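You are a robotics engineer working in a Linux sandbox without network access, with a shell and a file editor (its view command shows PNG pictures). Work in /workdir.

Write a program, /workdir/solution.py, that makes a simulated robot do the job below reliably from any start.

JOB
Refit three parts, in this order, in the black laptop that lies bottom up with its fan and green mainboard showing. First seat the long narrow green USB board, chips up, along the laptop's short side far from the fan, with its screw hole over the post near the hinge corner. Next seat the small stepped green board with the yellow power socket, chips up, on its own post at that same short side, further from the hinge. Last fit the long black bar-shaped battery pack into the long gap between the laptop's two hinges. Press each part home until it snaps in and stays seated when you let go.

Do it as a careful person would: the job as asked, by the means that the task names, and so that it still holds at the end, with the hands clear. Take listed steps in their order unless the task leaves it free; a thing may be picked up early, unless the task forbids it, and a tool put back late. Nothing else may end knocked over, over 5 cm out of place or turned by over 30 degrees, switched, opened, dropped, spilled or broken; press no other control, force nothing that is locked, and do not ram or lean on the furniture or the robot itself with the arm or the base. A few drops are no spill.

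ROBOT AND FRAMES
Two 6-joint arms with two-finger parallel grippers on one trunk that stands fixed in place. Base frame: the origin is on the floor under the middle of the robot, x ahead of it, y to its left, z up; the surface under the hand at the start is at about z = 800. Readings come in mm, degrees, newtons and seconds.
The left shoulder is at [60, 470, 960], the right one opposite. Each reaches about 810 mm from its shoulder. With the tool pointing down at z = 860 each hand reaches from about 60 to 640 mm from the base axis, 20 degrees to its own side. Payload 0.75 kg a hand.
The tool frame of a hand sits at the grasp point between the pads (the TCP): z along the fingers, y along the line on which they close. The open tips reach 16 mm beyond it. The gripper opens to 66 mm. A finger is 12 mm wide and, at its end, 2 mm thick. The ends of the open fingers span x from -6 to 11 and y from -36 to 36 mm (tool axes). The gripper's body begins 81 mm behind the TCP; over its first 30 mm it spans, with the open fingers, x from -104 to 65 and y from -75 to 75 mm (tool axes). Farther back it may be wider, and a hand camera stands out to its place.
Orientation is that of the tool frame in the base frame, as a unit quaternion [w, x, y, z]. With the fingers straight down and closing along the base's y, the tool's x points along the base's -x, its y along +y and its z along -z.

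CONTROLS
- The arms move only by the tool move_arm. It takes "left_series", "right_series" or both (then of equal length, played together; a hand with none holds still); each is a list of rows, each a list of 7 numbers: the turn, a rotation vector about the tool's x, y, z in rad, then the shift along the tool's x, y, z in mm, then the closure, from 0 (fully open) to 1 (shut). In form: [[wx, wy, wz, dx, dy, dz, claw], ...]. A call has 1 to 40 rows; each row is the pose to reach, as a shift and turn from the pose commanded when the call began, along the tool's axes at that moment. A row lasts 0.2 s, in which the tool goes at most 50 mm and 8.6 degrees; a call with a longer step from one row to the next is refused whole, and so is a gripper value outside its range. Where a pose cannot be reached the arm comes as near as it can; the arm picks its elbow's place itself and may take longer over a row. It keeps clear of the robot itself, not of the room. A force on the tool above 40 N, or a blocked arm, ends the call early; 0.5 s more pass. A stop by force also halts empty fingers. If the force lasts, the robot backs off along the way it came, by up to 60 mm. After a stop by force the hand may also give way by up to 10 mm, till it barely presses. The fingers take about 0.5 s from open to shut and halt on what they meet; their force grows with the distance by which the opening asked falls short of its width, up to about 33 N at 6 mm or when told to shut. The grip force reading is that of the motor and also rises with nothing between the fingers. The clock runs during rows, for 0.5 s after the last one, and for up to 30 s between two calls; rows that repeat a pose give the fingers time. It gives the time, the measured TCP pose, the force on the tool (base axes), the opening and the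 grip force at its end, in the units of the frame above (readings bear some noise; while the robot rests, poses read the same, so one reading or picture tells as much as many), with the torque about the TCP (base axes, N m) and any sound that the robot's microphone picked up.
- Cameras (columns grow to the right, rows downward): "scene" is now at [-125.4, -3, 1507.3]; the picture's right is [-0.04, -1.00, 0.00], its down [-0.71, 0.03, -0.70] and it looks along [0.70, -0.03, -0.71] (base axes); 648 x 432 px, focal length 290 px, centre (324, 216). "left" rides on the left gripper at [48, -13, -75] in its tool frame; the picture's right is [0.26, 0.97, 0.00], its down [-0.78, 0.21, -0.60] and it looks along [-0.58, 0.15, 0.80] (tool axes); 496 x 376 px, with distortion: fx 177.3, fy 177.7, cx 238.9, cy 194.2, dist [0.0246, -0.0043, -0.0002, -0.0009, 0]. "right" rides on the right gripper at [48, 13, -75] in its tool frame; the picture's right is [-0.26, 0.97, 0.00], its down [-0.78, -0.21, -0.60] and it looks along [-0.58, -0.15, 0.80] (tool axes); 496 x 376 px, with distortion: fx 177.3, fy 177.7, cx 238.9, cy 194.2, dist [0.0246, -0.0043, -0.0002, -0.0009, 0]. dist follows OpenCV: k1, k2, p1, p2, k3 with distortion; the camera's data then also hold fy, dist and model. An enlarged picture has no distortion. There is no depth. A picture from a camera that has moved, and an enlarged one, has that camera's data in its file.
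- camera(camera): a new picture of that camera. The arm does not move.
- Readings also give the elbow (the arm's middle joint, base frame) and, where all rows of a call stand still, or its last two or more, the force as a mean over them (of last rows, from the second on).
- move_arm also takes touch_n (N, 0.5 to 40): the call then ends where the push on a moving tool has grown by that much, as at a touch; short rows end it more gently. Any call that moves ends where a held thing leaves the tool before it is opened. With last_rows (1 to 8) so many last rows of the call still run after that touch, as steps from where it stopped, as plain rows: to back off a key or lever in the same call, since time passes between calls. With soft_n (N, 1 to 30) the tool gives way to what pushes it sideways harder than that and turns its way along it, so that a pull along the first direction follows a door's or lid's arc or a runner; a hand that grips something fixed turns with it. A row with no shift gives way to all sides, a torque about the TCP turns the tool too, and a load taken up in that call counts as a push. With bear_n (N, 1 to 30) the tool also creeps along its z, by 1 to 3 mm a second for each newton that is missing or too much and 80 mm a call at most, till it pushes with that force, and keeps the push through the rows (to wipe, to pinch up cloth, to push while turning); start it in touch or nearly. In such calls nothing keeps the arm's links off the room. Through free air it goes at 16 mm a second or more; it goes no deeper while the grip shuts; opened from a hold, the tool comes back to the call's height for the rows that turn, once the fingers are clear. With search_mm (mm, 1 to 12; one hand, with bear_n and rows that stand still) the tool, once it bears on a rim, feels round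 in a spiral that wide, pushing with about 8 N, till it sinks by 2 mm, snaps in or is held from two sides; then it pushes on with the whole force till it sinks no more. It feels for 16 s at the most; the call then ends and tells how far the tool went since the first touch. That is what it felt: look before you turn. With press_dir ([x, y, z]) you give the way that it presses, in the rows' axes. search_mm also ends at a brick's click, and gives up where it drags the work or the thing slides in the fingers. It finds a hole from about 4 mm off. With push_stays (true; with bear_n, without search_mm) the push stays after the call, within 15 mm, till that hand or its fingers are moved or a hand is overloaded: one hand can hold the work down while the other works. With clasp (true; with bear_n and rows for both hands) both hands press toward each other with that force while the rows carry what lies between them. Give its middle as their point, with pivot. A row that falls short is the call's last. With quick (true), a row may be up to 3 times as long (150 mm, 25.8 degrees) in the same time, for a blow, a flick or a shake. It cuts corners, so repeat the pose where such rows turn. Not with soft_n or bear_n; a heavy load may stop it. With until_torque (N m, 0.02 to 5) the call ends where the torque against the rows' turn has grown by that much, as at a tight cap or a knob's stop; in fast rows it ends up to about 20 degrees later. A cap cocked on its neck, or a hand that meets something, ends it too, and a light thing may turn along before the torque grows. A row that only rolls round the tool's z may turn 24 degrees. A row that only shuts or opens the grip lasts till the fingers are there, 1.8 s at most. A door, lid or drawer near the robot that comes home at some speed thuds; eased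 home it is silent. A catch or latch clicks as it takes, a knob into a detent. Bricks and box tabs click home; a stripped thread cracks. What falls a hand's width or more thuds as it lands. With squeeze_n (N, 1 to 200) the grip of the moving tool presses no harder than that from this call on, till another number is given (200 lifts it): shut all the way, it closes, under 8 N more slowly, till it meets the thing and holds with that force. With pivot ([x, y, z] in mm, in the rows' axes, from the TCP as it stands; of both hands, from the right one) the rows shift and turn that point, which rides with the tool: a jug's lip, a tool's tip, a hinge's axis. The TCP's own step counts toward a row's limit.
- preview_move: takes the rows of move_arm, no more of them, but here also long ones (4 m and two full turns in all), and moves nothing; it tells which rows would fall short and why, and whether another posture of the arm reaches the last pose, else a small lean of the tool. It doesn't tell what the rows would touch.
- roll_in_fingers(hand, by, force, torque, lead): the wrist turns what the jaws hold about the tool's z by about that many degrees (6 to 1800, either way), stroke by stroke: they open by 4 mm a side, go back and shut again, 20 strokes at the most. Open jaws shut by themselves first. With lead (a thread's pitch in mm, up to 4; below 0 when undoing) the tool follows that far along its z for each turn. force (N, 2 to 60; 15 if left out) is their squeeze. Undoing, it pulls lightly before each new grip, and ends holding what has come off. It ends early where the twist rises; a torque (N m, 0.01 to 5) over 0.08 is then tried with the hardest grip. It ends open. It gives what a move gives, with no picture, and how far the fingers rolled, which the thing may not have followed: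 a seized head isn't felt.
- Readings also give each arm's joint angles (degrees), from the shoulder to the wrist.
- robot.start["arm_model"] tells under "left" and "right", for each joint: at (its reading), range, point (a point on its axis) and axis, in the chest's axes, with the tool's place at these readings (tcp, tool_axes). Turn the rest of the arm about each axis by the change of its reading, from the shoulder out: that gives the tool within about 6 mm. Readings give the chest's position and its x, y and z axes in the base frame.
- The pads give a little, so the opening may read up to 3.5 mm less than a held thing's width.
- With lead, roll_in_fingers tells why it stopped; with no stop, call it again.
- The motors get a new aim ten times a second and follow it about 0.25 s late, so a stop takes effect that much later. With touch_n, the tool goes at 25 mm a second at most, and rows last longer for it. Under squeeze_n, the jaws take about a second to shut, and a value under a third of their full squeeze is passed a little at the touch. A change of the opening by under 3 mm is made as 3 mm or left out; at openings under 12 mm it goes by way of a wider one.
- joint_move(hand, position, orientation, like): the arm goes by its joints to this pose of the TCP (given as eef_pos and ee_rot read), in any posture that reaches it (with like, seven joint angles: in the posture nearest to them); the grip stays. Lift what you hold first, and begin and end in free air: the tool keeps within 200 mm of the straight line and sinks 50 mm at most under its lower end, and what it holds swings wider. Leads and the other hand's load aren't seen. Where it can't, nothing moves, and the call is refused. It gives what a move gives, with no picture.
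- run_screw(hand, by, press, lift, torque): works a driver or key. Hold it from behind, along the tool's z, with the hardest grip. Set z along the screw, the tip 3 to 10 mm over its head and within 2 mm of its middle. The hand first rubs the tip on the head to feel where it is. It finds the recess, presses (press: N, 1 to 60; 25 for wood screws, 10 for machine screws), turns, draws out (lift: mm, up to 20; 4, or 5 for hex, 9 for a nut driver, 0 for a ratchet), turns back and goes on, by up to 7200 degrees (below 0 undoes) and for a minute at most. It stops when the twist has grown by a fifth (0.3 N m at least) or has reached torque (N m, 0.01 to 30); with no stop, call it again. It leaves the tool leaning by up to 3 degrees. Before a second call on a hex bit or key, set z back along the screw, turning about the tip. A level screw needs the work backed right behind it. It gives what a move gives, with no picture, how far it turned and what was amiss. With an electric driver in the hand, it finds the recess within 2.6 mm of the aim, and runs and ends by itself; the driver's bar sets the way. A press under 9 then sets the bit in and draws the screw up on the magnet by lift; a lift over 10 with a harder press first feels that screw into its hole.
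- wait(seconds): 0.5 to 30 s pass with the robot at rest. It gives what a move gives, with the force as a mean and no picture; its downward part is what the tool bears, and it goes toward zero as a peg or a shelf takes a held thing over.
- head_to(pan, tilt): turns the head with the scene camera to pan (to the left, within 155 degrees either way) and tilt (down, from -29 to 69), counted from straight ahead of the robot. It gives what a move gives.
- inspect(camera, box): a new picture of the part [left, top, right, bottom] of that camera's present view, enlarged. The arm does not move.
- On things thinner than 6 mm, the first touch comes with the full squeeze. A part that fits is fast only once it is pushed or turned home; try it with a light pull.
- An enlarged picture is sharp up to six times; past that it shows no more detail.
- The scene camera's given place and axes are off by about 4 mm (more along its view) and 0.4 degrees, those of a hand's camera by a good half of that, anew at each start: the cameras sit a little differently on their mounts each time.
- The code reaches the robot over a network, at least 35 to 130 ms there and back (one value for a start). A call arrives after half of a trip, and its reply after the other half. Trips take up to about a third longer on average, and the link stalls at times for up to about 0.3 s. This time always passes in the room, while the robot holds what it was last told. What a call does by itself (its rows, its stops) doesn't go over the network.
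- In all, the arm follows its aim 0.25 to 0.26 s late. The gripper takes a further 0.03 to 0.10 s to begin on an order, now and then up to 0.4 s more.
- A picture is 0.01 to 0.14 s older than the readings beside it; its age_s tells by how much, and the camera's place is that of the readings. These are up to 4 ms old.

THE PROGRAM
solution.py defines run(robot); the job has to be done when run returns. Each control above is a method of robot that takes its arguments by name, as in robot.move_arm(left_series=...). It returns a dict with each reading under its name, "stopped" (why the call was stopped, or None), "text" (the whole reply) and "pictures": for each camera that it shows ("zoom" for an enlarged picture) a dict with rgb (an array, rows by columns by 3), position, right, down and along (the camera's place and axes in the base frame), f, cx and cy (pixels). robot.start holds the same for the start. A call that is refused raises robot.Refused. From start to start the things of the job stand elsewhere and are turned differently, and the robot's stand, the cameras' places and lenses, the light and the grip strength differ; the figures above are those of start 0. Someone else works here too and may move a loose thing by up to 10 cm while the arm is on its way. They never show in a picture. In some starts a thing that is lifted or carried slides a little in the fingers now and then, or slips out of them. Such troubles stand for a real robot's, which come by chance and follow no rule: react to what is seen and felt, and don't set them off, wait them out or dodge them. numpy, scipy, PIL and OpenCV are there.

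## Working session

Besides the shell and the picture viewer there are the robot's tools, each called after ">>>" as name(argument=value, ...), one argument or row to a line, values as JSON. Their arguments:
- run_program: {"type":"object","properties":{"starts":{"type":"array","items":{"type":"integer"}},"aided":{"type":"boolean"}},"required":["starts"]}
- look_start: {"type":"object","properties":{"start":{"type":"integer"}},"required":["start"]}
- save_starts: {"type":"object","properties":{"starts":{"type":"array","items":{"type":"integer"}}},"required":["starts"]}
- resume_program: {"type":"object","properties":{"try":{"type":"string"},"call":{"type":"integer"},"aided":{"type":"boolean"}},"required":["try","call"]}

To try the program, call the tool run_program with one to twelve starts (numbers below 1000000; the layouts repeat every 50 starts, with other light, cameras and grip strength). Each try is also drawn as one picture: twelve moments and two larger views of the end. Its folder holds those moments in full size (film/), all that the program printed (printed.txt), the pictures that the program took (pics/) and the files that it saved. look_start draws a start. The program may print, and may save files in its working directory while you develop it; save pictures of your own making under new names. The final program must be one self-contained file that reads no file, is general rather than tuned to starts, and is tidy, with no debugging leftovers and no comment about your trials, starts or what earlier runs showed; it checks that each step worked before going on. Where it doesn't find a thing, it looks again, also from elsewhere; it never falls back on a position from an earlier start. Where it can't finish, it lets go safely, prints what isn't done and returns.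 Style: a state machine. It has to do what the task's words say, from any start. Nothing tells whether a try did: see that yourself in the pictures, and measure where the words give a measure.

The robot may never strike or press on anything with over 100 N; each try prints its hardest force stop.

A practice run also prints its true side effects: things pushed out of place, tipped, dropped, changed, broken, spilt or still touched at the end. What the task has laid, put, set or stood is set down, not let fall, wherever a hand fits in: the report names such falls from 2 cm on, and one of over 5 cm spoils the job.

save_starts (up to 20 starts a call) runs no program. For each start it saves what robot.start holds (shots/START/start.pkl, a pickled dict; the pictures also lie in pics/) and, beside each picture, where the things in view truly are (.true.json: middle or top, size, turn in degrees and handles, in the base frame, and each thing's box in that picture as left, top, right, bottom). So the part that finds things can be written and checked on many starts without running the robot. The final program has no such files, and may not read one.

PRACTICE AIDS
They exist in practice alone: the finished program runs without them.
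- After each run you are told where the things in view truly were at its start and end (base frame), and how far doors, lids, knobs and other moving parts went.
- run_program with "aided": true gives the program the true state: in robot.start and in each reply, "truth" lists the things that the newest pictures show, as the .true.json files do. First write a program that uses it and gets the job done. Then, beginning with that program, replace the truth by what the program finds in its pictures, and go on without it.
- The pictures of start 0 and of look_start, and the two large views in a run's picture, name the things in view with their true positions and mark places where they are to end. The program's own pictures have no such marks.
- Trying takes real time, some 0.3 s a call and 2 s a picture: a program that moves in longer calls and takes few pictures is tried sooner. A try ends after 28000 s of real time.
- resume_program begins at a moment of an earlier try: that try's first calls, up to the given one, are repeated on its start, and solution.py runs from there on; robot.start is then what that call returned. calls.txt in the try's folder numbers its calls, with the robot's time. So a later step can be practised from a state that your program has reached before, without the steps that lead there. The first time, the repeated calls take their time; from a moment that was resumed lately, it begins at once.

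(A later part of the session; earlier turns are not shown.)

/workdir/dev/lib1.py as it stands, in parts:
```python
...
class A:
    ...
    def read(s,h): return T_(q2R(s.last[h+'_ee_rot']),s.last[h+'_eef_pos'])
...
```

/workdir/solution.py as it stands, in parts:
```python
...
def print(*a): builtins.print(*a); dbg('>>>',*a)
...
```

>>> run_program(
  starts=[39,229,252,253,263,268,301,304,312,326],
)

```text
start 39: the program ran to its end; ended at 231 s after 187 calls; force stops 0; side effects: none; picture: runs/081_start39/film.png
truly, at the start (base frame, mm): opened laptop middle [497.0, 111.0, 814.0], turned -65.0 degrees; laptop battery pack middle [283.0, 150.0, 809.0], turned -90.0 degrees; cooling fan middle [420.0, 198.0, 814.0], turned to -0.0 degrees (shut 0.0, open 360.0); usb board middle [410.0, -149.0, 803.0], turned -90.0 degrees; clock battery middle [475.0, 281.0, 819.0], turned -65.0 degrees; laptop lid middle [505.0, 114.0, 803.0], turned to -0.0 degrees (shut 0.0, open 135.0); power jack board middle [528.0, -142.0, 803.0], turned -90.0 degrees; wireless card middle [612.0, -298.0, 801.0], turned -78.0 degrees
truly, at the end (base frame, mm): opened laptop middle [496.0, 111.0, 814.0], turned -65.0 degrees; clock battery middle [475.0, 282.0, 819.0], turned -65.0 degrees; wireless card middle [612.0, -298.0, 801.0], turned -78.0 degrees; cooling fan middle [420.0, 199.0, 814.0], turned to 0.0 degrees (shut 0.0, open 360.0); usb board middle [510.0, -49.0, 815.0], turned -65.0 degrees; laptop lid middle [504.0, 115.0, 803.0], turned to -0.0 degrees (shut 0.0, open 135.0); red tester screwdriver middle [750.0, -388.0, 811.0], turned -123.0 degrees; laptop battery pack middle [405.0, 69.0, 816.0], turned -65.0 degrees; nylon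 spudger middle [557.0, 669.0, 802.0], turned -89.0 degrees; power jack board middle [582.0, -18.0, 814.0], turned -65.0 degrees; dust brush middle [585.0, 675.0, 808.0], turned -86.0 degrees; bottom cover middle [794.0, 481.0, 843.0], turned -165.0 degrees; old laptop middle [781.0, 529.0, 823.0], turned -85.0 degrees
truly, parts that move: cooling fan turns from 0 (shut) to 360 (open) degrees: -0 at the start, -0 to -0 on the way, 0 at the end; laptop lid turns from 0 (shut) to 135 (open) degrees: -0 at the start, -0 to -0 on the way, -0 at the end; right top drawer slides from 0 (shut) to 340 (open) mm: 0 at the start, 0 to 0 on the way, 0 at the end
All three parts are seated.

start 229: the program ran to its end; ended at 214 s after 180 calls; force stops 0; side effects: none; picture: runs/081_start229/film.png
truly, at the start (base frame, mm): opened laptop middle [571.0, 34.0, 814.0], turned -76.0 degrees; laptop battery pack middle [383.0, 100.0, 809.0], turned -90.0 degrees; cooling fan middle [512.0, 134.0, 814.0], turned to -0.0 degrees (shut 0.0, open 360.0); usb board middle [510.0, -199.0, 803.0], turned -90.0 degrees; clock battery middle [581.0, 206.0, 819.0], turned -76.0 degrees; laptop lid middle [579.0, 36.0, 803.0], turned to -0.0 degrees (shut 0.0, open 135.0); power jack board middle [628.0, -192.0, 803.0], turned -90.0 degrees; wireless card middle [712.0, -348.0, 801.0], turned -78.0 degrees
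truly, at the end (base frame, mm): opened laptop middle [571.0, 34.0, 814.0], turned -76.0 degrees; usb board middle [554.0, -126.0, 815.0], turned -76.0 degrees; clock battery middle [581.0, 206.0, 819.0], turned -76.0 degrees; cooling fan middle [511.0, 134.0, 814.0], turned to -0.0 degrees (shut 0.0, open 360.0); power jack board middle [631.0, -109.0, 814.0], turned -77.0 degrees; wireless card middle [712.0, -348.0, 801.0], turned -78.0 degrees; laptop battery pack middle [473.0, 9.0, 816.0], turned -76.0 degrees; nylon spudger middle [657.0, 619.0, 802.0], turned -89.0 degrees; dust brush middle [685.0, 625.0, 808.0], turned -86.0 degrees; laptop lid middle [579.0, 36.0, 803.0], turned to -0.0 degrees (shut 0.0, open 135.0)
truly, parts that move: cooling fan turns from 0 (shut) to 360 (open) degrees: -0 at the start, -0 to -0 on the way, -0 at the end; laptop lid turns from 0 (shut) to 135 (open) degrees: -0 at the start, -0 to -0 on the way, -0 at the end; right top drawer slides from 0 (shut) to 340 (open) mm: 0 at the start, 0 to 0 on the way, 0 at the end
All three parts are seated.

start 252: the program ran to its end; ended at 220 s after 186 calls; force stops 0; side effects: none; picture: runs/081_start252/film.png
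truly, at the start (base frame, mm): opened laptop middle [523.0, 130.0, 814.0], turned -93.0 degrees; laptop battery pack middle [333.0, 150.0, 809.0], turned -90.0 degrees; usb board middle [460.0, -149.0, 803.0], turned -90.0 degrees; cooling fan middle [496.0, 243.0, 814.0], turned to -0.0 degrees (shut 0.0, open 360.0); laptop lid middle [532.0, 129.0, 803.0], turned to -0.0 degrees (shut 0.0, open 135.0); power jack board middle [578.0, -142.0, 803.0], turned -90.0 degrees; clock battery middle [584.0, 291.0, 819.0], turned -93.0 degrees
truly, at the end (base frame, mm): opened laptop middle [523.0, 130.0, 814.0], turned -93.0 degrees; cooling fan middle [496.0, 243.0, 814.0], turned to 0.0 degrees (shut 0.0, open 360.0); clock battery middle [584.0, 291.0, 819.0], turned -93.0 degrees; wireless card middle [662.0, -298.0, 801.0], turned -78.0 degrees; laptop battery pack middle [423.0, 135.0, 816.0], turned -93.0 degrees; laptop lid middle [531.0, 129.0, 803.0], turned to -0.0 degrees (shut 0.0, open 135.0); usb board middle [460.0, -18.0, 815.0], turned -92.0 degrees; power jack board middle [538.0, -25.0, 814.0], turned -95.0 degrees; nylon spudger middle [607.0, 669.0, 802.0], turned -89.0 degrees; dust brush middle [635.0, 675.0, 808.0], turned -86.0 degrees; red tester screwdriver middle [800.0, -388.0, 811.0], turned -123.0 degrees
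truly, parts that move: cooling fan turns from 0 (shut) to 360 (open) degrees: -0 at the start, -0 to -0 on the way, 0 at the end; laptop lid turns from 0 (shut) to 135 (open) degrees: -0 at the start, -0 to -0 on the way, -0 at the end; right top drawer slides from 0 (shut) to 340 (open) mm: 0 at the start, 0 to 0 on the way, 0 at the end
All three parts are seated.

start 253: the program ran to its end; ended at 258 s after 212 calls; force stops 0; side effects: none; picture: runs/081_start253/film.png
truly, at the start (base frame, mm): opened laptop middle [534.0, 197.0, 814.0], turned -93.0 degrees; usb board middle [460.0, -99.0, 803.0], turned -90.0 degrees; power jack board middle [578.0, -92.0, 803.0], turned -90.0 degrees; laptop battery pack middle [333.0, 200.0, 809.0], turned -90.0 degrees; nylon spudger middle [607.0, 719.0, 802.0], turned -89.0 degrees; dust brush middle [635.0, 725.0, 808.0], turned -86.0 degrees; wireless card middle [662.0, -248.0, 801.0], turned -78.0 degrees; laptop lid middle [543.0, 197.0, 803.0], turned to -0.0 degrees (shut 0.0, open 135.0)
truly, at the end (base frame, mm): opened laptop middle [534.0, 197.0, 814.0], turned -93.0 degrees; cooling fan middle [506.0, 310.0, 814.0], turned to -0.0 degrees (shut 0.0, open 360.0); laptop battery pack middle [434.0, 202.0, 816.0], turned -92.0 degrees; laptop lid middle [542.0, 197.0, 803.0], turned to -0.0 degrees (shut 0.0, open 135.0); wireless card middle [662.0, -248.0, 801.0], turned -78.0 degrees; usb board middle [472.0, 48.0, 815.0], turned -92.0 degrees; power jack board middle [550.0, 42.0, 814.0], turned -93.0 degrees; red tester screwdriver middle [800.0, -338.0, 811.0], turned -123.0 degrees
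truly, parts that move: laptop lid turns from 0 (shut) to 135 (open) degrees: -0 at the start, -0 to -0 on the way, -0 at the end; cooling fan turns from 0 (shut) to 360 (open) degrees: -0 at the start, -0 to -0 on the way, -0 at the end; right top drawer slides from 0 (shut) to 340 (open) mm: 0 at the start, 0 to 0 on the way, 0 at the end
All three parts are seated.

start 263: the program ran to its end; ended at 324 s after 265 calls; force stops 0; side effects: none; picture: runs/081_start263/film.png
truly, at the start (base frame, mm): opened laptop middle [511.0, 154.0, 814.0], turned -90.0 degrees; laptop battery pack middle [333.0, 150.0, 809.0], turned -90.0 degrees; cooling fan middle [479.0, 266.0, 814.0], turned to -0.0 degrees (shut 0.0, open 360.0); usb board middle [460.0, -149.0, 803.0], turned -90.0 degrees; laptop lid middle [520.0, 154.0, 803.0], turned to -0.0 degrees (shut 0.0, open 135.0); clock battery middle [564.0, 318.0, 819.0], turned -90.0 degrees; power jack board middle [579.0, -142.0, 803.0], turned -90.0 degrees; wireless card middle [662.0, -298.0, 801.0], turned -78.0 degrees
truly, at the end (base frame, mm): opened laptop middle [511.0, 154.0, 814.0], turned -90.0 degrees; cooling fan middle [478.0, 266.0, 814.0], turned to -0.0 degrees (shut 0.0, open 360.0); clock battery middle [564.0, 318.0, 819.0], turned -90.0 degrees; wireless card middle [662.0, -298.0, 801.0], turned -78.0 degrees; laptop battery pack middle [410.0, 155.0, 816.0], turned -90.0 degrees; laptop lid middle [519.0, 154.0, 803.0], turned to -0.0 degrees (shut 0.0, open 135.0); usb board middle [455.0, 3.0, 815.0], turned -90.0 degrees; power jack board middle [533.0, 0.0, 814.0], turned -90.0 degrees; red tester screwdriver middle [801.0, -388.0, 811.0], turned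 -123.0 degrees; dust brush middle [635.0, 675.0, 808.0], turned -86.0 degrees
truly, parts that move: cooling fan turns from 0 (shut) to 360 (open) degrees: -0 at the start, -0 to -0 on the way, -0 at the end; laptop lid turns from 0 (shut) to 135 (open) degrees: -0 at the start, -0 to -0 on the way, -0 at the end; right top drawer slides from 0 (shut) to 340 (open) mm: 0 at the start, 0 to 0 on the way, 0 at the end
carry: the right arm was stopped: stopped in row 6 (right hand): the held thing left the tool; the commanded pose is now the measured one
carry: the left arm was stopped: stopped in row 5 (left hand): the held thing left the tool; the commanded pose is now the measured one
the battery pack lies loose
All three parts are seated.

start 268: the program ran to its end; ended at 357 s after 277 calls; force stops 0; side effects: none; picture: runs/081_start268/film.png
truly, at the start (base frame, mm): opened laptop middle [548.0, 153.0, 814.0], turned -96.0 degrees; usb board middle [510.0, -99.0, 803.0], turned -90.0 degrees; laptop battery pack middle [383.0, 200.0, 809.0], turned -90.0 degrees; nylon spudger middle [657.0, 719.0, 802.0], turned -89.0 degrees; left top drawer middle [520.0, 701.0, 635.0], slid to 0.0 (shut 0.0, open 360.0); dust brush middle [685.0, 725.0, 808.0], turned -86.0 degrees; power jack board middle [628.0, -92.0, 803.0], turned -90.0 degrees; laptop lid middle [556.0, 152.0, 803.0], turned to -0.0 degrees (shut 0.0, open 135.0)
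truly, at the end (base frame, mm): opened laptop middle [548.0, 153.0, 814.0], turned -96.0 degrees; cooling fan middle [526.0, 267.0, 814.0], turned to -0.0 degrees (shut 0.0, open 360.0); clock battery middle [616.0, 311.0, 819.0], turned -96.0 degrees; laptop battery pack middle [448.0, 163.0, 816.0], turned -96.0 degrees; laptop lid middle [556.0, 152.0, 803.0], turned to -0.0 degrees (shut 0.0, open 135.0); wireless card middle [712.0, -248.0, 801.0], turned -78.0 degrees; usb board middle [478.0, 8.0, 815.0], turned -96.0 degrees; power jack board middle [556.0, -2.0, 814.0], turned -96.0 degrees
truly, parts that move: left top drawer slides from 0 (shut) to 360 (open) mm: 0 at the start, 0 to 0 on the way, 0 at the end; laptop lid turns from 0 (shut) to 135 (open) degrees: -0 at the start, -0 to -0 on the way, -0 at the end; cooling fan turns from 0 (shut) to 360 (open) degrees: -0 at the start, -0 to -0 on the way, -0 at the end; right top drawer slides from 0 (shut) to 340 (open) mm: 0 at the start, 0 to 0 on the way, 0 at the end
carry: the right arm was stopped: stopped in row 7 (right hand): the held thing left the tool; the commanded pose is now the measured one
carry: the left arm was stopped: stopped in row 7 (left hand): the held thing left the tool; the commanded pose is now the measured one
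the battery pack lies on its side
All three parts are seated.

start 301: the program ran to its end; ended at 242 s after 200 calls; force stops 0; side effects: none; picture: runs/081_start301/film.png
truly, at the start (base frame, mm): opened laptop middle [470.0, 110.0, 814.0], turned -87.0 degrees; usb board middle [410.0, -99.0, 803.0], turned -90.0 degrees; laptop battery pack middle [283.0, 200.0, 809.0], turned -90.0 degrees; cooling fan middle [431.0, 219.0, 814.0], turned to -0.0 degrees (shut 0.0, open 360.0); power jack board middle [528.0, -92.0, 803.0], turned -90.0 degrees; laptop lid middle [479.0, 110.0, 803.0], turned to -0.0 degrees (shut 0.0, open 135.0); clock battery middle [513.0, 276.0, 819.0], turned -87.0 degrees; wireless card middle [612.0, -248.0, 801.0], turned -78.0 degrees
truly, at the end (base frame, mm): opened laptop middle [470.0, 110.0, 814.0], turned -87.0 degrees; clock battery middle [513.0, 276.0, 819.0], turned -87.0 degrees; cooling fan middle [431.0, 219.0, 814.0], turned to -0.0 degrees (shut 0.0, open 360.0); wireless card middle [612.0, -248.0, 801.0], turned -78.0 degrees; usb board middle [423.0, -44.0, 815.0], turned -86.0 degrees; power jack board middle [502.0, -42.0, 814.0], turned -85.0 degrees; laptop lid middle [478.0, 110.0, 803.0], turned to -0.0 degrees (shut 0.0, open 135.0); laptop battery pack middle [370.0, 104.0, 816.0], turned -87.0 degrees; red tester screwdriver middle [750.0, -338.0, 811.0], turned -123.0 degrees; nylon spudger middle [557.0, 719.0, 802.0], turned -89.0 degrees; bottom cover middle [794.0, 531.0, 843.0], turned -165.0 degrees; old laptop middle [781.0, 579.0, 823.0], turned -85.0 degrees
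truly, parts that move: cooling fan turns from 0 (shut) to 360 (open) degrees: -0 at the start, -0 to -0 on the way, -0 at the end; laptop lid turns from 0 (shut) to 135 (open) degrees: -0 at the start, -0 to -0 on the way, -0 at the end; right top drawer slides from 0 (shut) to 340 (open) mm: 0 at the start, 0 to 0 on the way, 0 at the end
All three parts are seated.

start 304: the program ran to its end; ended at 233 s after 209 calls; force stops 0; side effects: none; picture: runs/081_start304/film.png
truly, at the start (base frame, mm): opened laptop middle [599.0, 88.0, 814.0], turned -78.0 degrees; laptop battery pack middle [383.0, 150.0, 809.0], turned -90.0 degrees; usb board middle [510.0, -149.0, 803.0], turned -90.0 degrees; power jack board middle [629.0, -142.0, 803.0], turned -90.0 degrees; cooling fan middle [543.0, 190.0, 814.0], turned to -0.0 degrees (shut 0.0, open 360.0); black aerial lead middle [620.0, -9.0, 811.0]; grey aerial lead middle [626.0, -10.0, 811.0]; laptop lid middle [607.0, 90.0, 803.0], turned to -0.0 degrees (shut 0.0, open 135.0); clock battery middle [615.0, 259.0, 819.0], turned -78.0 degrees
truly, at the end (base frame, mm): opened laptop middle [599.0, 88.0, 814.0], turned -78.0 degrees; clock battery middle [615.0, 259.0, 819.0], turned -78.0 degrees; cooling fan middle [543.0, 190.0, 814.0], turned to -0.0 degrees (shut 0.0, open 360.0); wireless card middle [712.0, -298.0, 801.0], turned -78.0 degrees; usb board middle [578.0, -72.0, 815.0], turned -77.0 degrees; laptop battery pack middle [501.0, 66.0, 816.0], turned -77.0 degrees; power jack board middle [655.0, -57.0, 814.0], turned -78.0 degrees; laptop lid middle [607.0, 90.0, 803.0], turned to -0.0 degrees (shut 0.0, open 135.0)
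truly, parts that move: cooling fan turns from 0 (shut) to 360 (open) degrees: -0 at the start, -0 to -0 on the way, -0 at the end; laptop lid turns from 0 (shut) to 135 (open) degrees: -0 at the start, -0 to -0 on the way, -0 at the end; right top drawer slides from 0 (shut) to 340 (open) mm: 0 at the start, 0 to 0 on the way, 0 at the end
All three parts are seated.

start 312: the program ran to its end; ended at 284 s after 234 calls; force stops 0; side effects: none; picture: runs/081_start312/film.png
truly, at the start (base frame, mm): opened laptop middle [578.0, 112.0, 814.0], turned -82.0 degrees; laptop battery pack middle [383.0, 150.0, 809.0], turned -90.0 degrees; cooling fan middle [530.0, 218.0, 814.0], turned to -0.0 degrees (shut 0.0, open 360.0); usb board middle [510.0, -149.0, 803.0], turned -90.0 degrees; laptop lid middle [586.0, 113.0, 803.0], turned to -0.0 degrees (shut 0.0, open 135.0); clock battery middle [607.0, 281.0, 819.0], turned -82.0 degrees; power jack board middle [628.0, -142.0, 803.0], turned -90.0 degrees
truly, at the end (base frame, mm): opened laptop middle [578.0, 112.0, 814.0], turned -82.0 degrees; cooling fan middle [530.0, 218.0, 814.0], turned to -0.0 degrees (shut 0.0, open 360.0); clock battery middle [607.0, 281.0, 819.0], turned -82.0 degrees; laptop battery pack middle [478.0, 98.0, 816.0], turned -82.0 degrees; usb board middle [544.0, -46.0, 815.0], turned -82.0 degrees; wireless card middle [712.0, -298.0, 801.0], turned -78.0 degrees; laptop lid middle [586.0, 113.0, 803.0], turned to -0.0 degrees (shut 0.0, open 135.0); power jack board middle [622.0, -37.0, 814.0], turned -79.0 degrees
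truly, parts that move: cooling fan turns from 0 (shut) to 360 (open) degrees: -0 at the start, -0 to -0 on the way, -0 at the end; laptop lid turns from 0 (shut) to 135 (open) degrees: -0 at the start, -0 to -0 on the way, -0 at the end; right top drawer slides from 0 (shut) to 340 (open) mm: 0 at the start, 0 to 0 on the way, 0 at the end
carry: the right arm was stopped: stopped in row 6 (right hand): the held thing left the tool; the commanded pose is now the measured one
All three parts are seated.

start 326: the program ran to its end; ended at 372 s after 298 calls; force stops 0; side effects: none; picture: runs/081_start326/film.png
truly, at the start (base frame, mm): opened laptop middle [556.0, 192.0, 814.0], turned -98.0 degrees; usb board middle [510.0, -99.0, 803.0], turned -90.0 degrees; laptop battery pack middle [383.0, 200.0, 809.0], turned -90.0 degrees; power jack board middle [628.0, -92.0, 803.0], turned -90.0 degrees; cooling fan middle [539.0, 307.0, 814.0], turned to -0.0 degrees (shut 0.0, open 360.0); laptop lid middle [564.0, 191.0, 803.0], turned to -0.0 degrees (shut 0.0, open 135.0)
truly, at the end (base frame, mm): opened laptop middle [556.0, 192.0, 814.0], turned -98.0 degrees; cooling fan middle [539.0, 307.0, 814.0], turned to 0.0 degrees (shut 0.0, open 360.0); laptop battery pack middle [456.0, 206.0, 816.0], turned -98.0 degrees; clock battery middle [631.0, 347.0, 819.0], turned -98.0 degrees; laptop lid middle [564.0, 191.0, 803.0], turned to -0.0 degrees (shut 0.0, open 135.0); wireless card middle [712.0, -248.0, 801.0], turned -78.0 degrees; usb board middle [480.0, 50.0, 815.0], turned -98.0 degrees; power jack board middle [557.0, 36.0, 814.0], turned -96.0 degrees
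truly, parts that move: cooling fan turns from 0 (shut) to 360 (open) degrees: -0 at the start, -0 to -0 on the way, 0 at the end; laptop lid turns from 0 (shut) to 135 (open) degrees: -0 at the start, -0 to -0 on the way, -0 at the end; right top drawer slides from 0 (shut) to 340 (open) mm: 0 at the start, 0 to 0 on the way, 0 at the end
All three parts are seated.
```

```bash
cd /workdir && ./mk && (python3 -m pyflakes solution.py 2>&1 | head; python3 -m pycodestyle --max-line-length=120 solution.py 2>&1 | head) ; wc -l solution.py; grep -n "open(\|truth\|imwrite\|log(" solution.py; python3 - <<'E'
import re,collections
s=open('solution.py').read()
names=set(re.findall(r'def (\w+)',s))|set(re.findall(r'\b([A-Z][A-Z_]{2,})\b',s))|set(re.findall(r'self\.(\w+)',s))
for n in sorted(names):
    if len(re.findall(r'\b'+n+r'\b',s))<2: print('once:',n)
E
cp solution.py old/solution_082.py
```

```text
python3.13: No module named pyflakes
python3.13: No module named pycodestyle
1288 solution.py
once: JACK_BACK
once: __call__
```

>>> run_program(
  starts=[40,41,42,43,44,45,46,47,48,49],
)

```text
start 40: the program ran to its end; ended at 216 s after 185 calls; force stops 0; side effects: none; picture: runs/082_start40/film.png
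truly, at the start (base frame, mm): opened laptop middle [496.0, 96.0, 814.0], turned -88.0 degrees; usb board middle [460.0, -149.0, 803.0], turned -90.0 degrees; black aerial lead middle [499.0, -3.0, 811.0]; grey aerial lead middle [505.0, -5.0, 811.0]; laptop battery pack middle [333.0, 150.0, 809.0], turned -90.0 degrees; power jack board middle [578.0, -142.0, 803.0], turned -90.0 degrees; laptop lid middle [505.0, 96.0, 803.0], turned to -0.0 degrees (shut 0.0, open 135.0); cooling fan middle [460.0, 206.0, 814.0], turned to -0.0 degrees (shut 0.0, open 360.0); clock battery middle [543.0, 261.0, 819.0], turned -88.0 degrees; wireless card middle [662.0, -298.0, 801.0], turned -78.0 degrees
truly, at the end (base frame, mm): opened laptop middle [496.0, 96.0, 814.0], turned -88.0 degrees; clock battery middle [543.0, 261.0, 819.0], turned -88.0 degrees; cooling fan middle [459.0, 207.0, 814.0], turned to 0.0 degrees (shut 0.0, open 360.0); wireless card middle [662.0, -298.0, 801.0], turned -78.0 degrees; usb board middle [445.0, -57.0, 815.0], turned -88.0 degrees; power jack board middle [524.0, -57.0, 814.0], turned -90.0 degrees; laptop battery pack middle [395.0, 93.0, 816.0], turned -88.0 degrees; laptop lid middle [504.0, 96.0, 803.0], turned to -0.0 degrees (shut 0.0, open 135.0); grey aerial lead middle [504.0, -5.0, 811.0]; black aerial lead middle [499.0, -3.0, 811.0]; nylon spudger middle [607.0, 669.0, 802.0], turned -89.0 degrees; red tester screwdriver middle [800.0, -388.0, 811.0], turned -123.0 degrees; dust brush middle [635.0, 675.0, 808.0], turned -86.0 degrees
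truly, parts that move: laptop lid turns from 0 (shut) to 135 (open) degrees: -0 at the start, -0 to -0 on the way, -0 at the end; cooling fan turns from 0 (shut) to 360 (open) degrees: -0 at the start, -0 to -0 on the way, 0 at the end; right top drawer slides from 0 (shut) to 340 (open) mm: 0 at the start, 0 to 0 on the way, 0 at the end
All three parts are seated.

start 41: the program ran to its end; ended at 259 s after 221 calls; force stops 0; side effects: none; picture: runs/082_start41/film.png
truly, at the start (base frame, mm): opened laptop middle [539.0, 110.0, 814.0], turned -103.0 degrees; laptop battery pack middle [333.0, 150.0, 809.0], turned -90.0 degrees; usb board middle [460.0, -149.0, 803.0], turned -90.0 degrees; cooling fan middle [531.0, 226.0, 814.0], turned to -0.0 degrees (shut 0.0, open 360.0); laptop lid middle [547.0, 108.0, 803.0], turned to -0.0 degrees (shut 0.0, open 135.0); power jack board middle [578.0, -142.0, 803.0], turned -90.0 degrees; clock battery middle [626.0, 258.0, 819.0], turned -103.0 degrees; wireless card middle [662.0, -298.0, 801.0], turned -78.0 degrees
truly, at the end (base frame, mm): opened laptop middle [539.0, 110.0, 814.0], turned -103.0 degrees; cooling fan middle [531.0, 226.0, 814.0], turned to 0.0 degrees (shut 0.0, open 360.0); clock battery middle [625.0, 259.0, 819.0], turned -103.0 degrees; wireless card middle [662.0, -298.0, 801.0], turned -78.0 degrees; laptop battery pack middle [441.0, 132.0, 816.0], turned -102.0 degrees; power jack board middle [528.0, -45.0, 814.0], turned -102.0 degrees; usb board middle [452.0, -26.0, 815.0], turned -103.0 degrees; laptop lid middle [547.0, 108.0, 803.0], turned to -0.0 degrees (shut 0.0, open 135.0); red tester screwdriver middle [800.0, -388.0, 811.0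], turned -123.0 degrees; dust brush middle [635.0, 675.0, 808.0], turned -86.0 degrees
truly, parts that move: cooling fan turns from 0 (shut) to 360 (open) degrees: -0 at the start, -0 to -0 on the way, 0 at the end; laptop lid turns from 0 (shut) to 135 (open) degrees: -0 at the start, -0 to -0 on the way, -0 at the end; right top drawer slides from 0 (shut) to 340 (open) mm: 0 at the start, 0 to 0 on the way, 0 at the end
carry: the right arm was stopped: stopped in row 7 (right hand): the held thing left the tool; the commanded pose is now the measured one
All three parts are seated.

start 42: the program ran to its end; ended at 204 s after 181 calls; force stops 0; side effects: none; picture: runs/082_start42/film.png
truly, at the start (base frame, mm): opened laptop middle [460.0, 162.0, 814.0], turned -82.0 degrees; laptop battery pack middle [283.0, 150.0, 809.0], turned -90.0 degrees; laptop lid middle [468.0, 163.0, 803.0], turned to -0.0 degrees (shut 0.0, open 135.0); cooling fan middle [411.0, 267.0, 814.0], turned to -0.0 degrees (shut 0.0, open 360.0); black aerial lead middle [474.0, 64.0, 811.0]; grey aerial lead middle [480.0, 62.0, 811.0]; usb board middle [410.0, -149.0, 803.0], turned -90.0 degrees; clock battery middle [487.0, 332.0, 819.0], turned -82.0 degrees; power jack board middle [528.0, -142.0, 803.0], turned -90.0 degrees; wireless card middle [612.0, -298.0, 801.0], turned -78.0 degrees
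truly, at the end (base frame, mm): opened laptop middle [460.0, 162.0, 814.0], turned -82.0 degrees; clock battery middle [487.0, 332.0, 819.0], turned -82.0 degrees; cooling fan middle [411.0, 267.0, 814.0], turned to -0.0 degrees (shut 0.0, open 360.0); wireless card middle [612.0, -298.0, 801.0], turned -78.0 degrees; laptop lid middle [468.0, 163.0, 803.0], turned to -0.0 degrees (shut 0.0, open 135.0); laptop battery pack middle [361.0, 147.0, 816.0], turned -81.0 degrees; red tester screwdriver middle [750.0, -388.0, 811.0], turned -123.0 degrees; black aerial lead middle [474.0, 64.0, 811.0]; grey aerial lead middle [480.0, 62.0, 811.0]; usb board middle [428.0, 4.0, 815.0], turned -80.0 degrees; power jack board middle [506.0, 13.0, 814.0], turned -77.0 degrees; nylon spudger middle [557.0, 669.0, 802.0], turned -89.0 degrees; dust brush middle [585.0, 675.0, 808.0], turned -86.0 degrees; bottom cover middle [794.0, 481.0, 843.0], turned -165.0 degrees; old laptop middle [781.0, 529.0, 823.0], turned -85.0 degrees
truly, parts that move: laptop lid turns from 0 (shut) to 135 (open) degrees: -0 at the start, -0 to -0 on the way, -0 at the end; cooling fan turns from 0 (shut) to 360 (open) degrees: -0 at the start, -0 to -0 on the way, -0 at the end; right top drawer slides from 0 (shut) to 340 (open) mm: 0 at the start, 0 to 0 on the way, 0 at the end
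All three parts are seated.

start 43: the program ran to its end; ended at 233 s after 187 calls; force stops 0; side effects: none; picture: runs/082_start43/film.png
truly, at the start (base frame, mm): opened laptop middle [534.0, 99.0, 814.0], turned -90.0 degrees; laptop battery pack middle [333.0, 100.0, 809.0], turned -90.0 degrees; usb board middle [460.0, -199.0, 803.0], turned -90.0 degrees; cooling fan middle [501.0, 210.0, 814.0], turned to -0.0 degrees (shut 0.0, open 360.0); power jack board middle [579.0, -192.0, 803.0], turned -90.0 degrees; laptop lid middle [543.0, 99.0, 803.0], turned to -0.0 degrees (shut 0.0, open 135.0); clock battery middle [586.0, 263.0, 819.0], turned -90.0 degrees; wireless card middle [662.0, -348.0, 801.0], turned -78.0 degrees
truly, at the end (base frame, mm): opened laptop middle [533.0, 99.0, 814.0], turned -90.0 degrees; cooling fan middle [500.0, 211.0, 814.0], turned to 0.0 degrees (shut 0.0, open 360.0); clock battery middle [586.0, 263.0, 819.0], turned -90.0 degrees; wireless card middle [662.0, -348.0, 801.0], turned -78.0 degrees; usb board middle [478.0, -52.0, 815.0], turned -90.0 degrees; laptop battery pack middle [433.0, 99.0, 816.0], turned -90.0 degrees; power jack board middle [556.0, -54.0, 814.0], turned -97.0 degrees; nylon spudger middle [607.0, 620.0, 802.0], turned -89.0 degrees; laptop lid middle [542.0, 99.0, 803.0], turned to -0.0 degrees (shut 0.0, open 135.0); dust brush middle [635.0, 625.0, 808.0], turned -86.0 degrees; red tester screwdriver middle [801.0, -438.0, 811.0], turned -123.0 degrees
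truly, parts that move: cooling fan turns from 0 (shut) to 360 (open) degrees: -0 at the start, -0 to -0 on the way, 0 at the end; laptop lid turns from 0 (shut) to 135 (open) degrees: -0 at the start, -0 to -0 on the way, -0 at the end; right top drawer slides from 0 (shut) to 340 (open) mm: 0 at the start, 0 to 0 on the way, 0 at the end
All three parts are seated.

start 44: the program ran to its end; ended at 641 s after 467 calls; force stops 0; side effects: none; picture: runs/082_start44/film.png
truly, at the start (base frame, mm): opened laptop middle [581.0, 147.0, 814.0], turned -86.0 degrees; usb board middle [510.0, -149.0, 803.0], turned -90.0 degrees; nylon spudger middle [657.0, 669.0, 802.0], turned -89.0 degrees; left top drawer middle [520.0, 651.0, 635.0], slid to 0.0 (shut 0.0, open 360.0); dust brush middle [685.0, 675.0, 808.0], turned -86.0 degrees; power jack board middle [628.0, -142.0, 803.0], turned -90.0 degrees; laptop battery pack middle [383.0, 150.0, 809.0], turned -90.0 degrees; microfibre cloth middle [699.0, 872.0, 803.0], its own corners [[621.0, 948.0, 803.0], [624.0, 800.0, 803.0], [772.0, 799.0, 803.0], [769.0, 947.0, 803.0]], 100% lying open
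truly, at the end (base frame, mm): opened laptop middle [581.0, 147.0, 814.0], turned -86.0 degrees; cooling fan middle [540.0, 256.0, 814.0], turned to 0.0 degrees (shut 0.0, open 360.0); clock battery middle [620.0, 314.0, 819.0], turned -86.0 degrees; laptop battery pack middle [481.0, 140.0, 816.0], turned -86.0 degrees; wireless card middle [712.0, -298.0, 801.0], turned -78.0 degrees; laptop lid middle [589.0, 148.0, 803.0], turned to -0.0 degrees (shut 0.0, open 135.0); usb board middle [537.0, -8.0, 815.0], turned -86.0 degrees; power jack board middle [615.0, -4.0, 814.0], turned -85.0 degrees; nylon spudger middle [657.0, 669.0, 802.0], turned -89.0 degrees
truly, parts that move: left top drawer slides from 0 (shut) to 360 (open) mm: 0 at the start, 0 to 0 on the way, 0 at the end; cooling fan turns from 0 (shut) to 360 (open) degrees: -0 at the start, -0 to -0 on the way, 0 at the end; laptop lid turns from 0 (shut) to 135 (open) degrees: -0 at the start, -0 to -0 on the way, -0 at the end; right top drawer slides from 0 (shut) to 340 (open) mm: 0 at the start, 0 to 0 on the way, 0 at the end
carry: the left arm was stopped: stopped in row 8 (left hand): the held thing left the tool; the commanded pose is now the measured one
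the battery pack lies on its side
the battery pack lies loose
grasp: the battery pack is not where it was
the battery pack lies on its side
approach: the battery pack is not where it was
the battery pack lies loose
grasp: the hand has come down on something
the battery pack lies on its side
the battery pack lies loose
grasp: the battery pack is not where it was
the battery pack lies on its side
the battery pack lies loose
All three parts are seated.

start 45: the program ran to its end; ended at 225 s after 212 calls; force stops 0; side effects: none; picture: runs/082_start45/film.png
truly, at the start (base frame, mm): opened laptop middle [513.0, 0.0, 814.0], turned -93.0 degrees; laptop battery pack middle [333.0, 100.0, 809.0], turned -90.0 degrees; usb board middle [460.0, -199.0, 803.0], turned -90.0 degrees; cooling fan middle [486.0, 113.0, 814.0], turned to -0.0 degrees (shut 0.0, open 360.0); laptop lid middle [521.0, 0.0, 803.0], turned to -0.0 degrees (shut 0.0, open 135.0); power jack board middle [579.0, -192.0, 803.0], turned -90.0 degrees; clock battery middle [574.0, 161.0, 819.0], turned -93.0 degrees; wireless card middle [662.0, -348.0, 801.0], turned -78.0 degrees
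truly, at the end (base frame, mm): opened laptop middle [512.0, 1.0, 814.0], turned -93.0 degrees; usb board middle [448.0, -147.0, 815.0], turned -93.0 degrees; power jack board middle [527.0, -154.0, 814.0], turned -93.0 degrees; wireless card middle [662.0, -348.0, 801.0], turned -78.0 degrees; clock battery middle [573.0, 162.0, 819.0], turned -93.0 degrees; cooling fan middle [485.0, 114.0, 814.0], turned to 0.0 degrees (shut 0.0, open 360.0); nylon spudger middle [607.0, 620.0, 802.0], turned -89.0 degrees; laptop battery pack middle [411.0, 6.0, 816.0], turned -93.0 degrees; dust brush middle [635.0, 625.0, 808.0], turned -86.0 degrees; laptop lid middle [520.0, 0.0, 803.0], turned to -0.0 degrees (shut 0.0, open 135.0); red tester screwdriver middle [801.0, -438.0, 811.0], turned -123.0 degrees
truly, parts that move: cooling fan turns from 0 (shut) to 360 (open) degrees: -0 at the start, -0 to -0 on the way, 0 at the end; laptop lid turns from 0 (shut) to 135 (open) degrees: -0 at the start, -0 to -0 on the way, -0 at the end; right top drawer slides from 0 (shut) to 340 (open) mm: 0 at the start, 0 to 0 on the way, 0 at the end
the power socket board lies loose
All three parts are seated.

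start 46: the program ran to its end; ended at 332 s after 256 calls; force stops 0; side effects: none; picture: runs/082_start46/film.png
truly, at the start (base frame, mm): opened laptop middle [544.0, 70.0, 814.0], turned -86.0 degrees; laptop battery pack middle [333.0, 100.0, 809.0], turned -90.0 degrees; cooling fan middle [503.0, 179.0, 814.0], turned to -0.0 degrees (shut 0.0, open 360.0); laptop lid middle [552.0, 71.0, 803.0], turned to -0.0 degrees (shut 0.0, open 135.0); usb board middle [460.0, -199.0, 803.0], turned -90.0 degrees; clock battery middle [584.0, 237.0, 819.0], turned -86.0 degrees; power jack board middle [578.0, -192.0, 803.0], turned -90.0 degrees
truly, at the end (base frame, mm): opened laptop middle [544.0, 70.0, 814.0], turned -86.0 degrees; clock battery middle [584.0, 237.0, 819.0], turned -86.0 degrees; cooling fan middle [503.0, 179.0, 814.0], turned to -0.0 degrees (shut 0.0, open 360.0); usb board middle [500.0, -85.0, 815.0], turned -86.0 degrees; wireless card middle [662.0, -348.0, 801.0], turned -78.0 degrees; power jack board middle [578.0, -82.0, 814.0], turned -86.0 degrees; laptop battery pack middle [444.0, 63.0, 816.0], turned -86.0 degrees; nylon spudger middle [607.0, 619.0, 802.0], turned -89.0 degrees; laptop lid middle [552.0, 70.0, 803.0], turned to -0.0 degrees (shut 0.0, open 135.0); dust brush middle [635.0, 625.0, 808.0], turned -86.0 degrees; red tester screwdriver middle [800.0, -438.0, 811.0], turned -123.0 degrees
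truly, parts that move: cooling fan turns from 0 (shut) to 360 (open) degrees: -0 at the start, -0 to -0 on the way, -0 at the end; laptop lid turns from 0 (shut) to 135 (open) degrees: -0 at the start, -0 to -0 on the way, -0 at the end; right top drawer slides from 0 (shut) to 340 (open) mm: 0 at the start, 0 to 0 on the way, 0 at the end
carry: the left arm was stopped: stopped in row 5 (left hand): the held thing left the tool; the commanded pose is now the measured one
the battery pack lies on its side
the battery pack lies on its side
the battery pack lies loose
All three parts are seated.

start 47: the program ran to its end; ended at 478 s after 276 calls; force stops 6, the hardest at 40 N; side effects: none; picture: runs/082_start47/film.png
truly, at the start (base frame, mm): opened laptop middle [596.0, 161.0, 814.0], turned -85.0 degrees; usb board middle [510.0, -99.0, 803.0], turned -90.0 degrees; laptop battery pack middle [383.0, 200.0, 809.0], turned -90.0 degrees; power jack board middle [628.0, -92.0, 803.0], turned -90.0 degrees; black aerial lead middle [604.0, 62.0, 811.0]; grey aerial lead middle [610.0, 60.0, 811.0]; cooling fan middle [554.0, 269.0, 814.0], turned to -0.0 degrees (shut 0.0, open 360.0); wireless card middle [712.0, -248.0, 801.0], turned -78.0 degrees; laptop lid middle [605.0, 162.0, 803.0], turned to -0.0 degrees (shut 0.0, open 135.0); clock battery middle [634.0, 328.0, 819.0], turned -85.0 degrees
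truly, at the end (base frame, mm): opened laptop middle [596.0, 161.0, 814.0], turned -85.0 degrees; cooling fan middle [554.0, 269.0, 814.0], turned to -0.0 degrees (shut 0.0, open 360.0); laptop battery pack middle [383.0, 200.0, 809.0], turned -90.0 degrees; clock battery middle [634.0, 328.0, 819.0], turned -85.0 degrees; laptop lid middle [605.0, 162.0, 803.0], turned to -0.0 degrees (shut 0.0, open 135.0); wireless card middle [712.0, -248.0, 801.0], turned -78.0 degrees; usb board middle [554.0, 6.0, 815.0], turned -87.0 degrees; black aerial lead middle [604.0, 62.0, 811.0]; power jack board middle [632.0, 10.0, 815.0], turned -82.0 degrees
truly, parts that move: cooling fan turns from 0 (shut) to 360 (open) degrees: -0 at the start, -0 to -0 on the way, -0 at the end; laptop lid turns from 0 (shut) to 135 (open) degrees: -0 at the start, -0 to -0 on the way, -0 at the end; right top drawer slides from 0 (shut) to 340 (open) mm: 0 at the start, 0 to 0 on the way, 0 at the end
inspect: the right arm was stopped: stopped in row 1 (right hand): the force on the tool passed its limit at 40 N (the readings are from after the stop); the commanded pose is now the measured one
recover: the right arm was stopped: stopped in row 3 (right hand): the force on the tool passed its limit at 40 N (the readings are from after the stop); the commanded pose is now the measured one
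recover: the right arm was stopped: stopped in row 3 (right hand): the force on the tool passed its limit at 40 N (the readings are from after the stop); the commanded pose is now the measured one
recover: the right arm was stopped: stopped in row 3 (right hand): the force on the tool passed its limit at 40 N (the readings are from after the stop); the commanded pose is now the measured one
recover: the right arm was stopped: stopped in row 3 (right hand): the force on the tool passed its limit at 40 N (the readings are from after the stop); the commanded pose is now the measured one
recover: the right arm was stopped: stopped in row 3 (right hand): the force on the tool passed its limit at 40 N (the readings are from after the stop); the commanded pose is now the measured one
plan: the power socket board is out of reach
plan: the power socket board is out of reach
plan: the power socket board is out of reach
plan: the power socket board is out of reach
plan: the power socket board is out of reach
plan: the power socket board is out of reach
plan: the power socket board is out of reach
plan: the power socket board is out of reach
plan: the power socket board is out of reach
plan: the power socket board is out of reach
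plan: the power socket board is out of reach
plan: the power socket board is out of reach
plan: the power socket board is out of reach
plan: the power socket board is out of reach
Not done: power socket board, battery pack

start 48: the program ran to its end; ended at 275 s after 232 calls; force stops 0; side effects: none; picture: runs/082_start48/film.png
truly, at the start (base frame, mm): opened laptop middle [519.0, 143.0, 814.0], turned -98.0 degrees; laptop battery pack middle [333.0, 150.0, 809.0], turned -90.0 degrees; black aerial lead middle [505.0, 45.0, 811.0]; grey aerial lead middle [510.0, 42.0, 811.0]; laptop lid middle [527.0, 142.0, 803.0], turned to -0.0 degrees (shut 0.0, open 135.0); cooling fan middle [502.0, 258.0, 814.0], turned to -0.0 degrees (shut 0.0, open 360.0); usb board middle [460.0, -149.0, 803.0], turned -90.0 degrees; clock battery middle [594.0, 298.0, 819.0], turned -98.0 degrees; power jack board middle [579.0, -142.0, 803.0], turned -90.0 degrees
truly, at the end (base frame, mm): opened laptop middle [519.0, 143.0, 814.0], turned -98.0 degrees; cooling fan middle [502.0, 258.0, 814.0], turned to -0.0 degrees (shut 0.0, open 360.0); clock battery middle [594.0, 298.0, 819.0], turned -98.0 degrees; laptop battery pack middle [419.0, 158.0, 816.0], turned -98.0 degrees; wireless card middle [662.0, -298.0, 801.0], turned -78.0 degrees; laptop lid middle [527.0, 142.0, 803.0], turned to -0.0 degrees (shut 0.0, open 135.0); power jack board middle [520.0, -12.0, 814.0], turned -100.0 degrees; usb board middle [442.0, 2.0, 815.0], turned -98.0 degrees; nylon spudger middle [607.0, 670.0, 802.0], turned -89.0 degrees; black aerial lead middle [504.0, 45.0, 811.0]; grey aerial lead middle [509.0, 42.0, 811.0]; dust brush middle [635.0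, 675.0, 808.0], turned -86.0 degrees; red tester screwdriver middle [801.0, -388.0, 811.0], turned -123.0 degrees
truly, parts that move: laptop lid turns from 0 (shut) to 135 (open) degrees: -0 at the start, -0 to -0 on the way, -0 at the end; cooling fan turns from 0 (shut) to 360 (open) degrees: -0 at the start, -0 to -0 on the way, -0 at the end; right top drawer slides from 0 (shut) to 340 (open) mm: 0 at the start, 0 to 0 on the way, 0 at the end
the battery pack lies on its side
roll_back: the laptop is not where it was
All three parts are seated.

start 49: the program ran to its end; ended at 311 s after 265 calls; force stops 0; side effects: none; picture: runs/082_start49/film.png
truly, at the start (base frame, mm): opened laptop middle [508.0, 33.0, 814.0], turned -81.0 degrees; laptop battery pack middle [333.0, 100.0, 809.0], turned -90.0 degrees; cooling fan middle [458.0, 138.0, 814.0], turned to -0.0 degrees (shut 0.0, open 360.0); laptop lid middle [516.0, 34.0, 803.0], turned to -0.0 degrees (shut 0.0, open 135.0); clock battery middle [534.0, 203.0, 819.0], turned -81.0 degrees; usb board middle [460.0, -199.0, 803.0], turned -90.0 degrees; power jack board middle [578.0, -192.0, 803.0], turned -90.0 degrees; wireless card middle [662.0, -348.0, 801.0], turned -78.0 degrees
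truly, at the end (base frame, mm): opened laptop middle [508.0, 33.0, 814.0], turned -81.0 degrees; usb board middle [477.0, -125.0, 815.0], turned -81.0 degrees; clock battery middle [534.0, 203.0, 819.0], turned -81.0 degrees; power jack board middle [555.0, -115.0, 814.0], turned -81.0 degrees; wireless card middle [662.0, -348.0, 801.0], turned -78.0 degrees; cooling fan middle [458.0, 138.0, 814.0], turned to -0.0 degrees (shut 0.0, open 360.0); nylon spudger middle [607.0, 619.0, 802.0], turned -89.0 degrees; dust brush middle [635.0, 625.0, 808.0], turned -86.0 degrees; laptop battery pack middle [409.0, 17.0, 816.0], turned -81.0 degrees; laptop lid middle [516.0, 34.0, 803.0], turned to -0.0 degrees (shut 0.0, open 135.0); red tester screwdriver middle [800.0, -438.0, 811.0], turned -123.0 degrees
truly, parts that move: cooling fan turns from 0 (shut) to 360 (open) degrees: -0 at the start, -0 to -0 on the way, -0 at the end; laptop lid turns from 0 (shut) to 135 (open) degrees: -0 at the start, -0 to -0 on the way, -0 at the end; right top drawer slides from 0 (shut) to 340 (open) mm: 0 at the start, 0 to 0 on the way, 0 at the end
carry: the right arm was stopped: stopped in row 5 (right hand): the held thing left the tool; the commanded pose is now the measured one
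carry: the right arm was stopped: stopped in row 7 (right hand): the held thing left the tool; the commanded pose is now the measured one
All three parts are seated.
```

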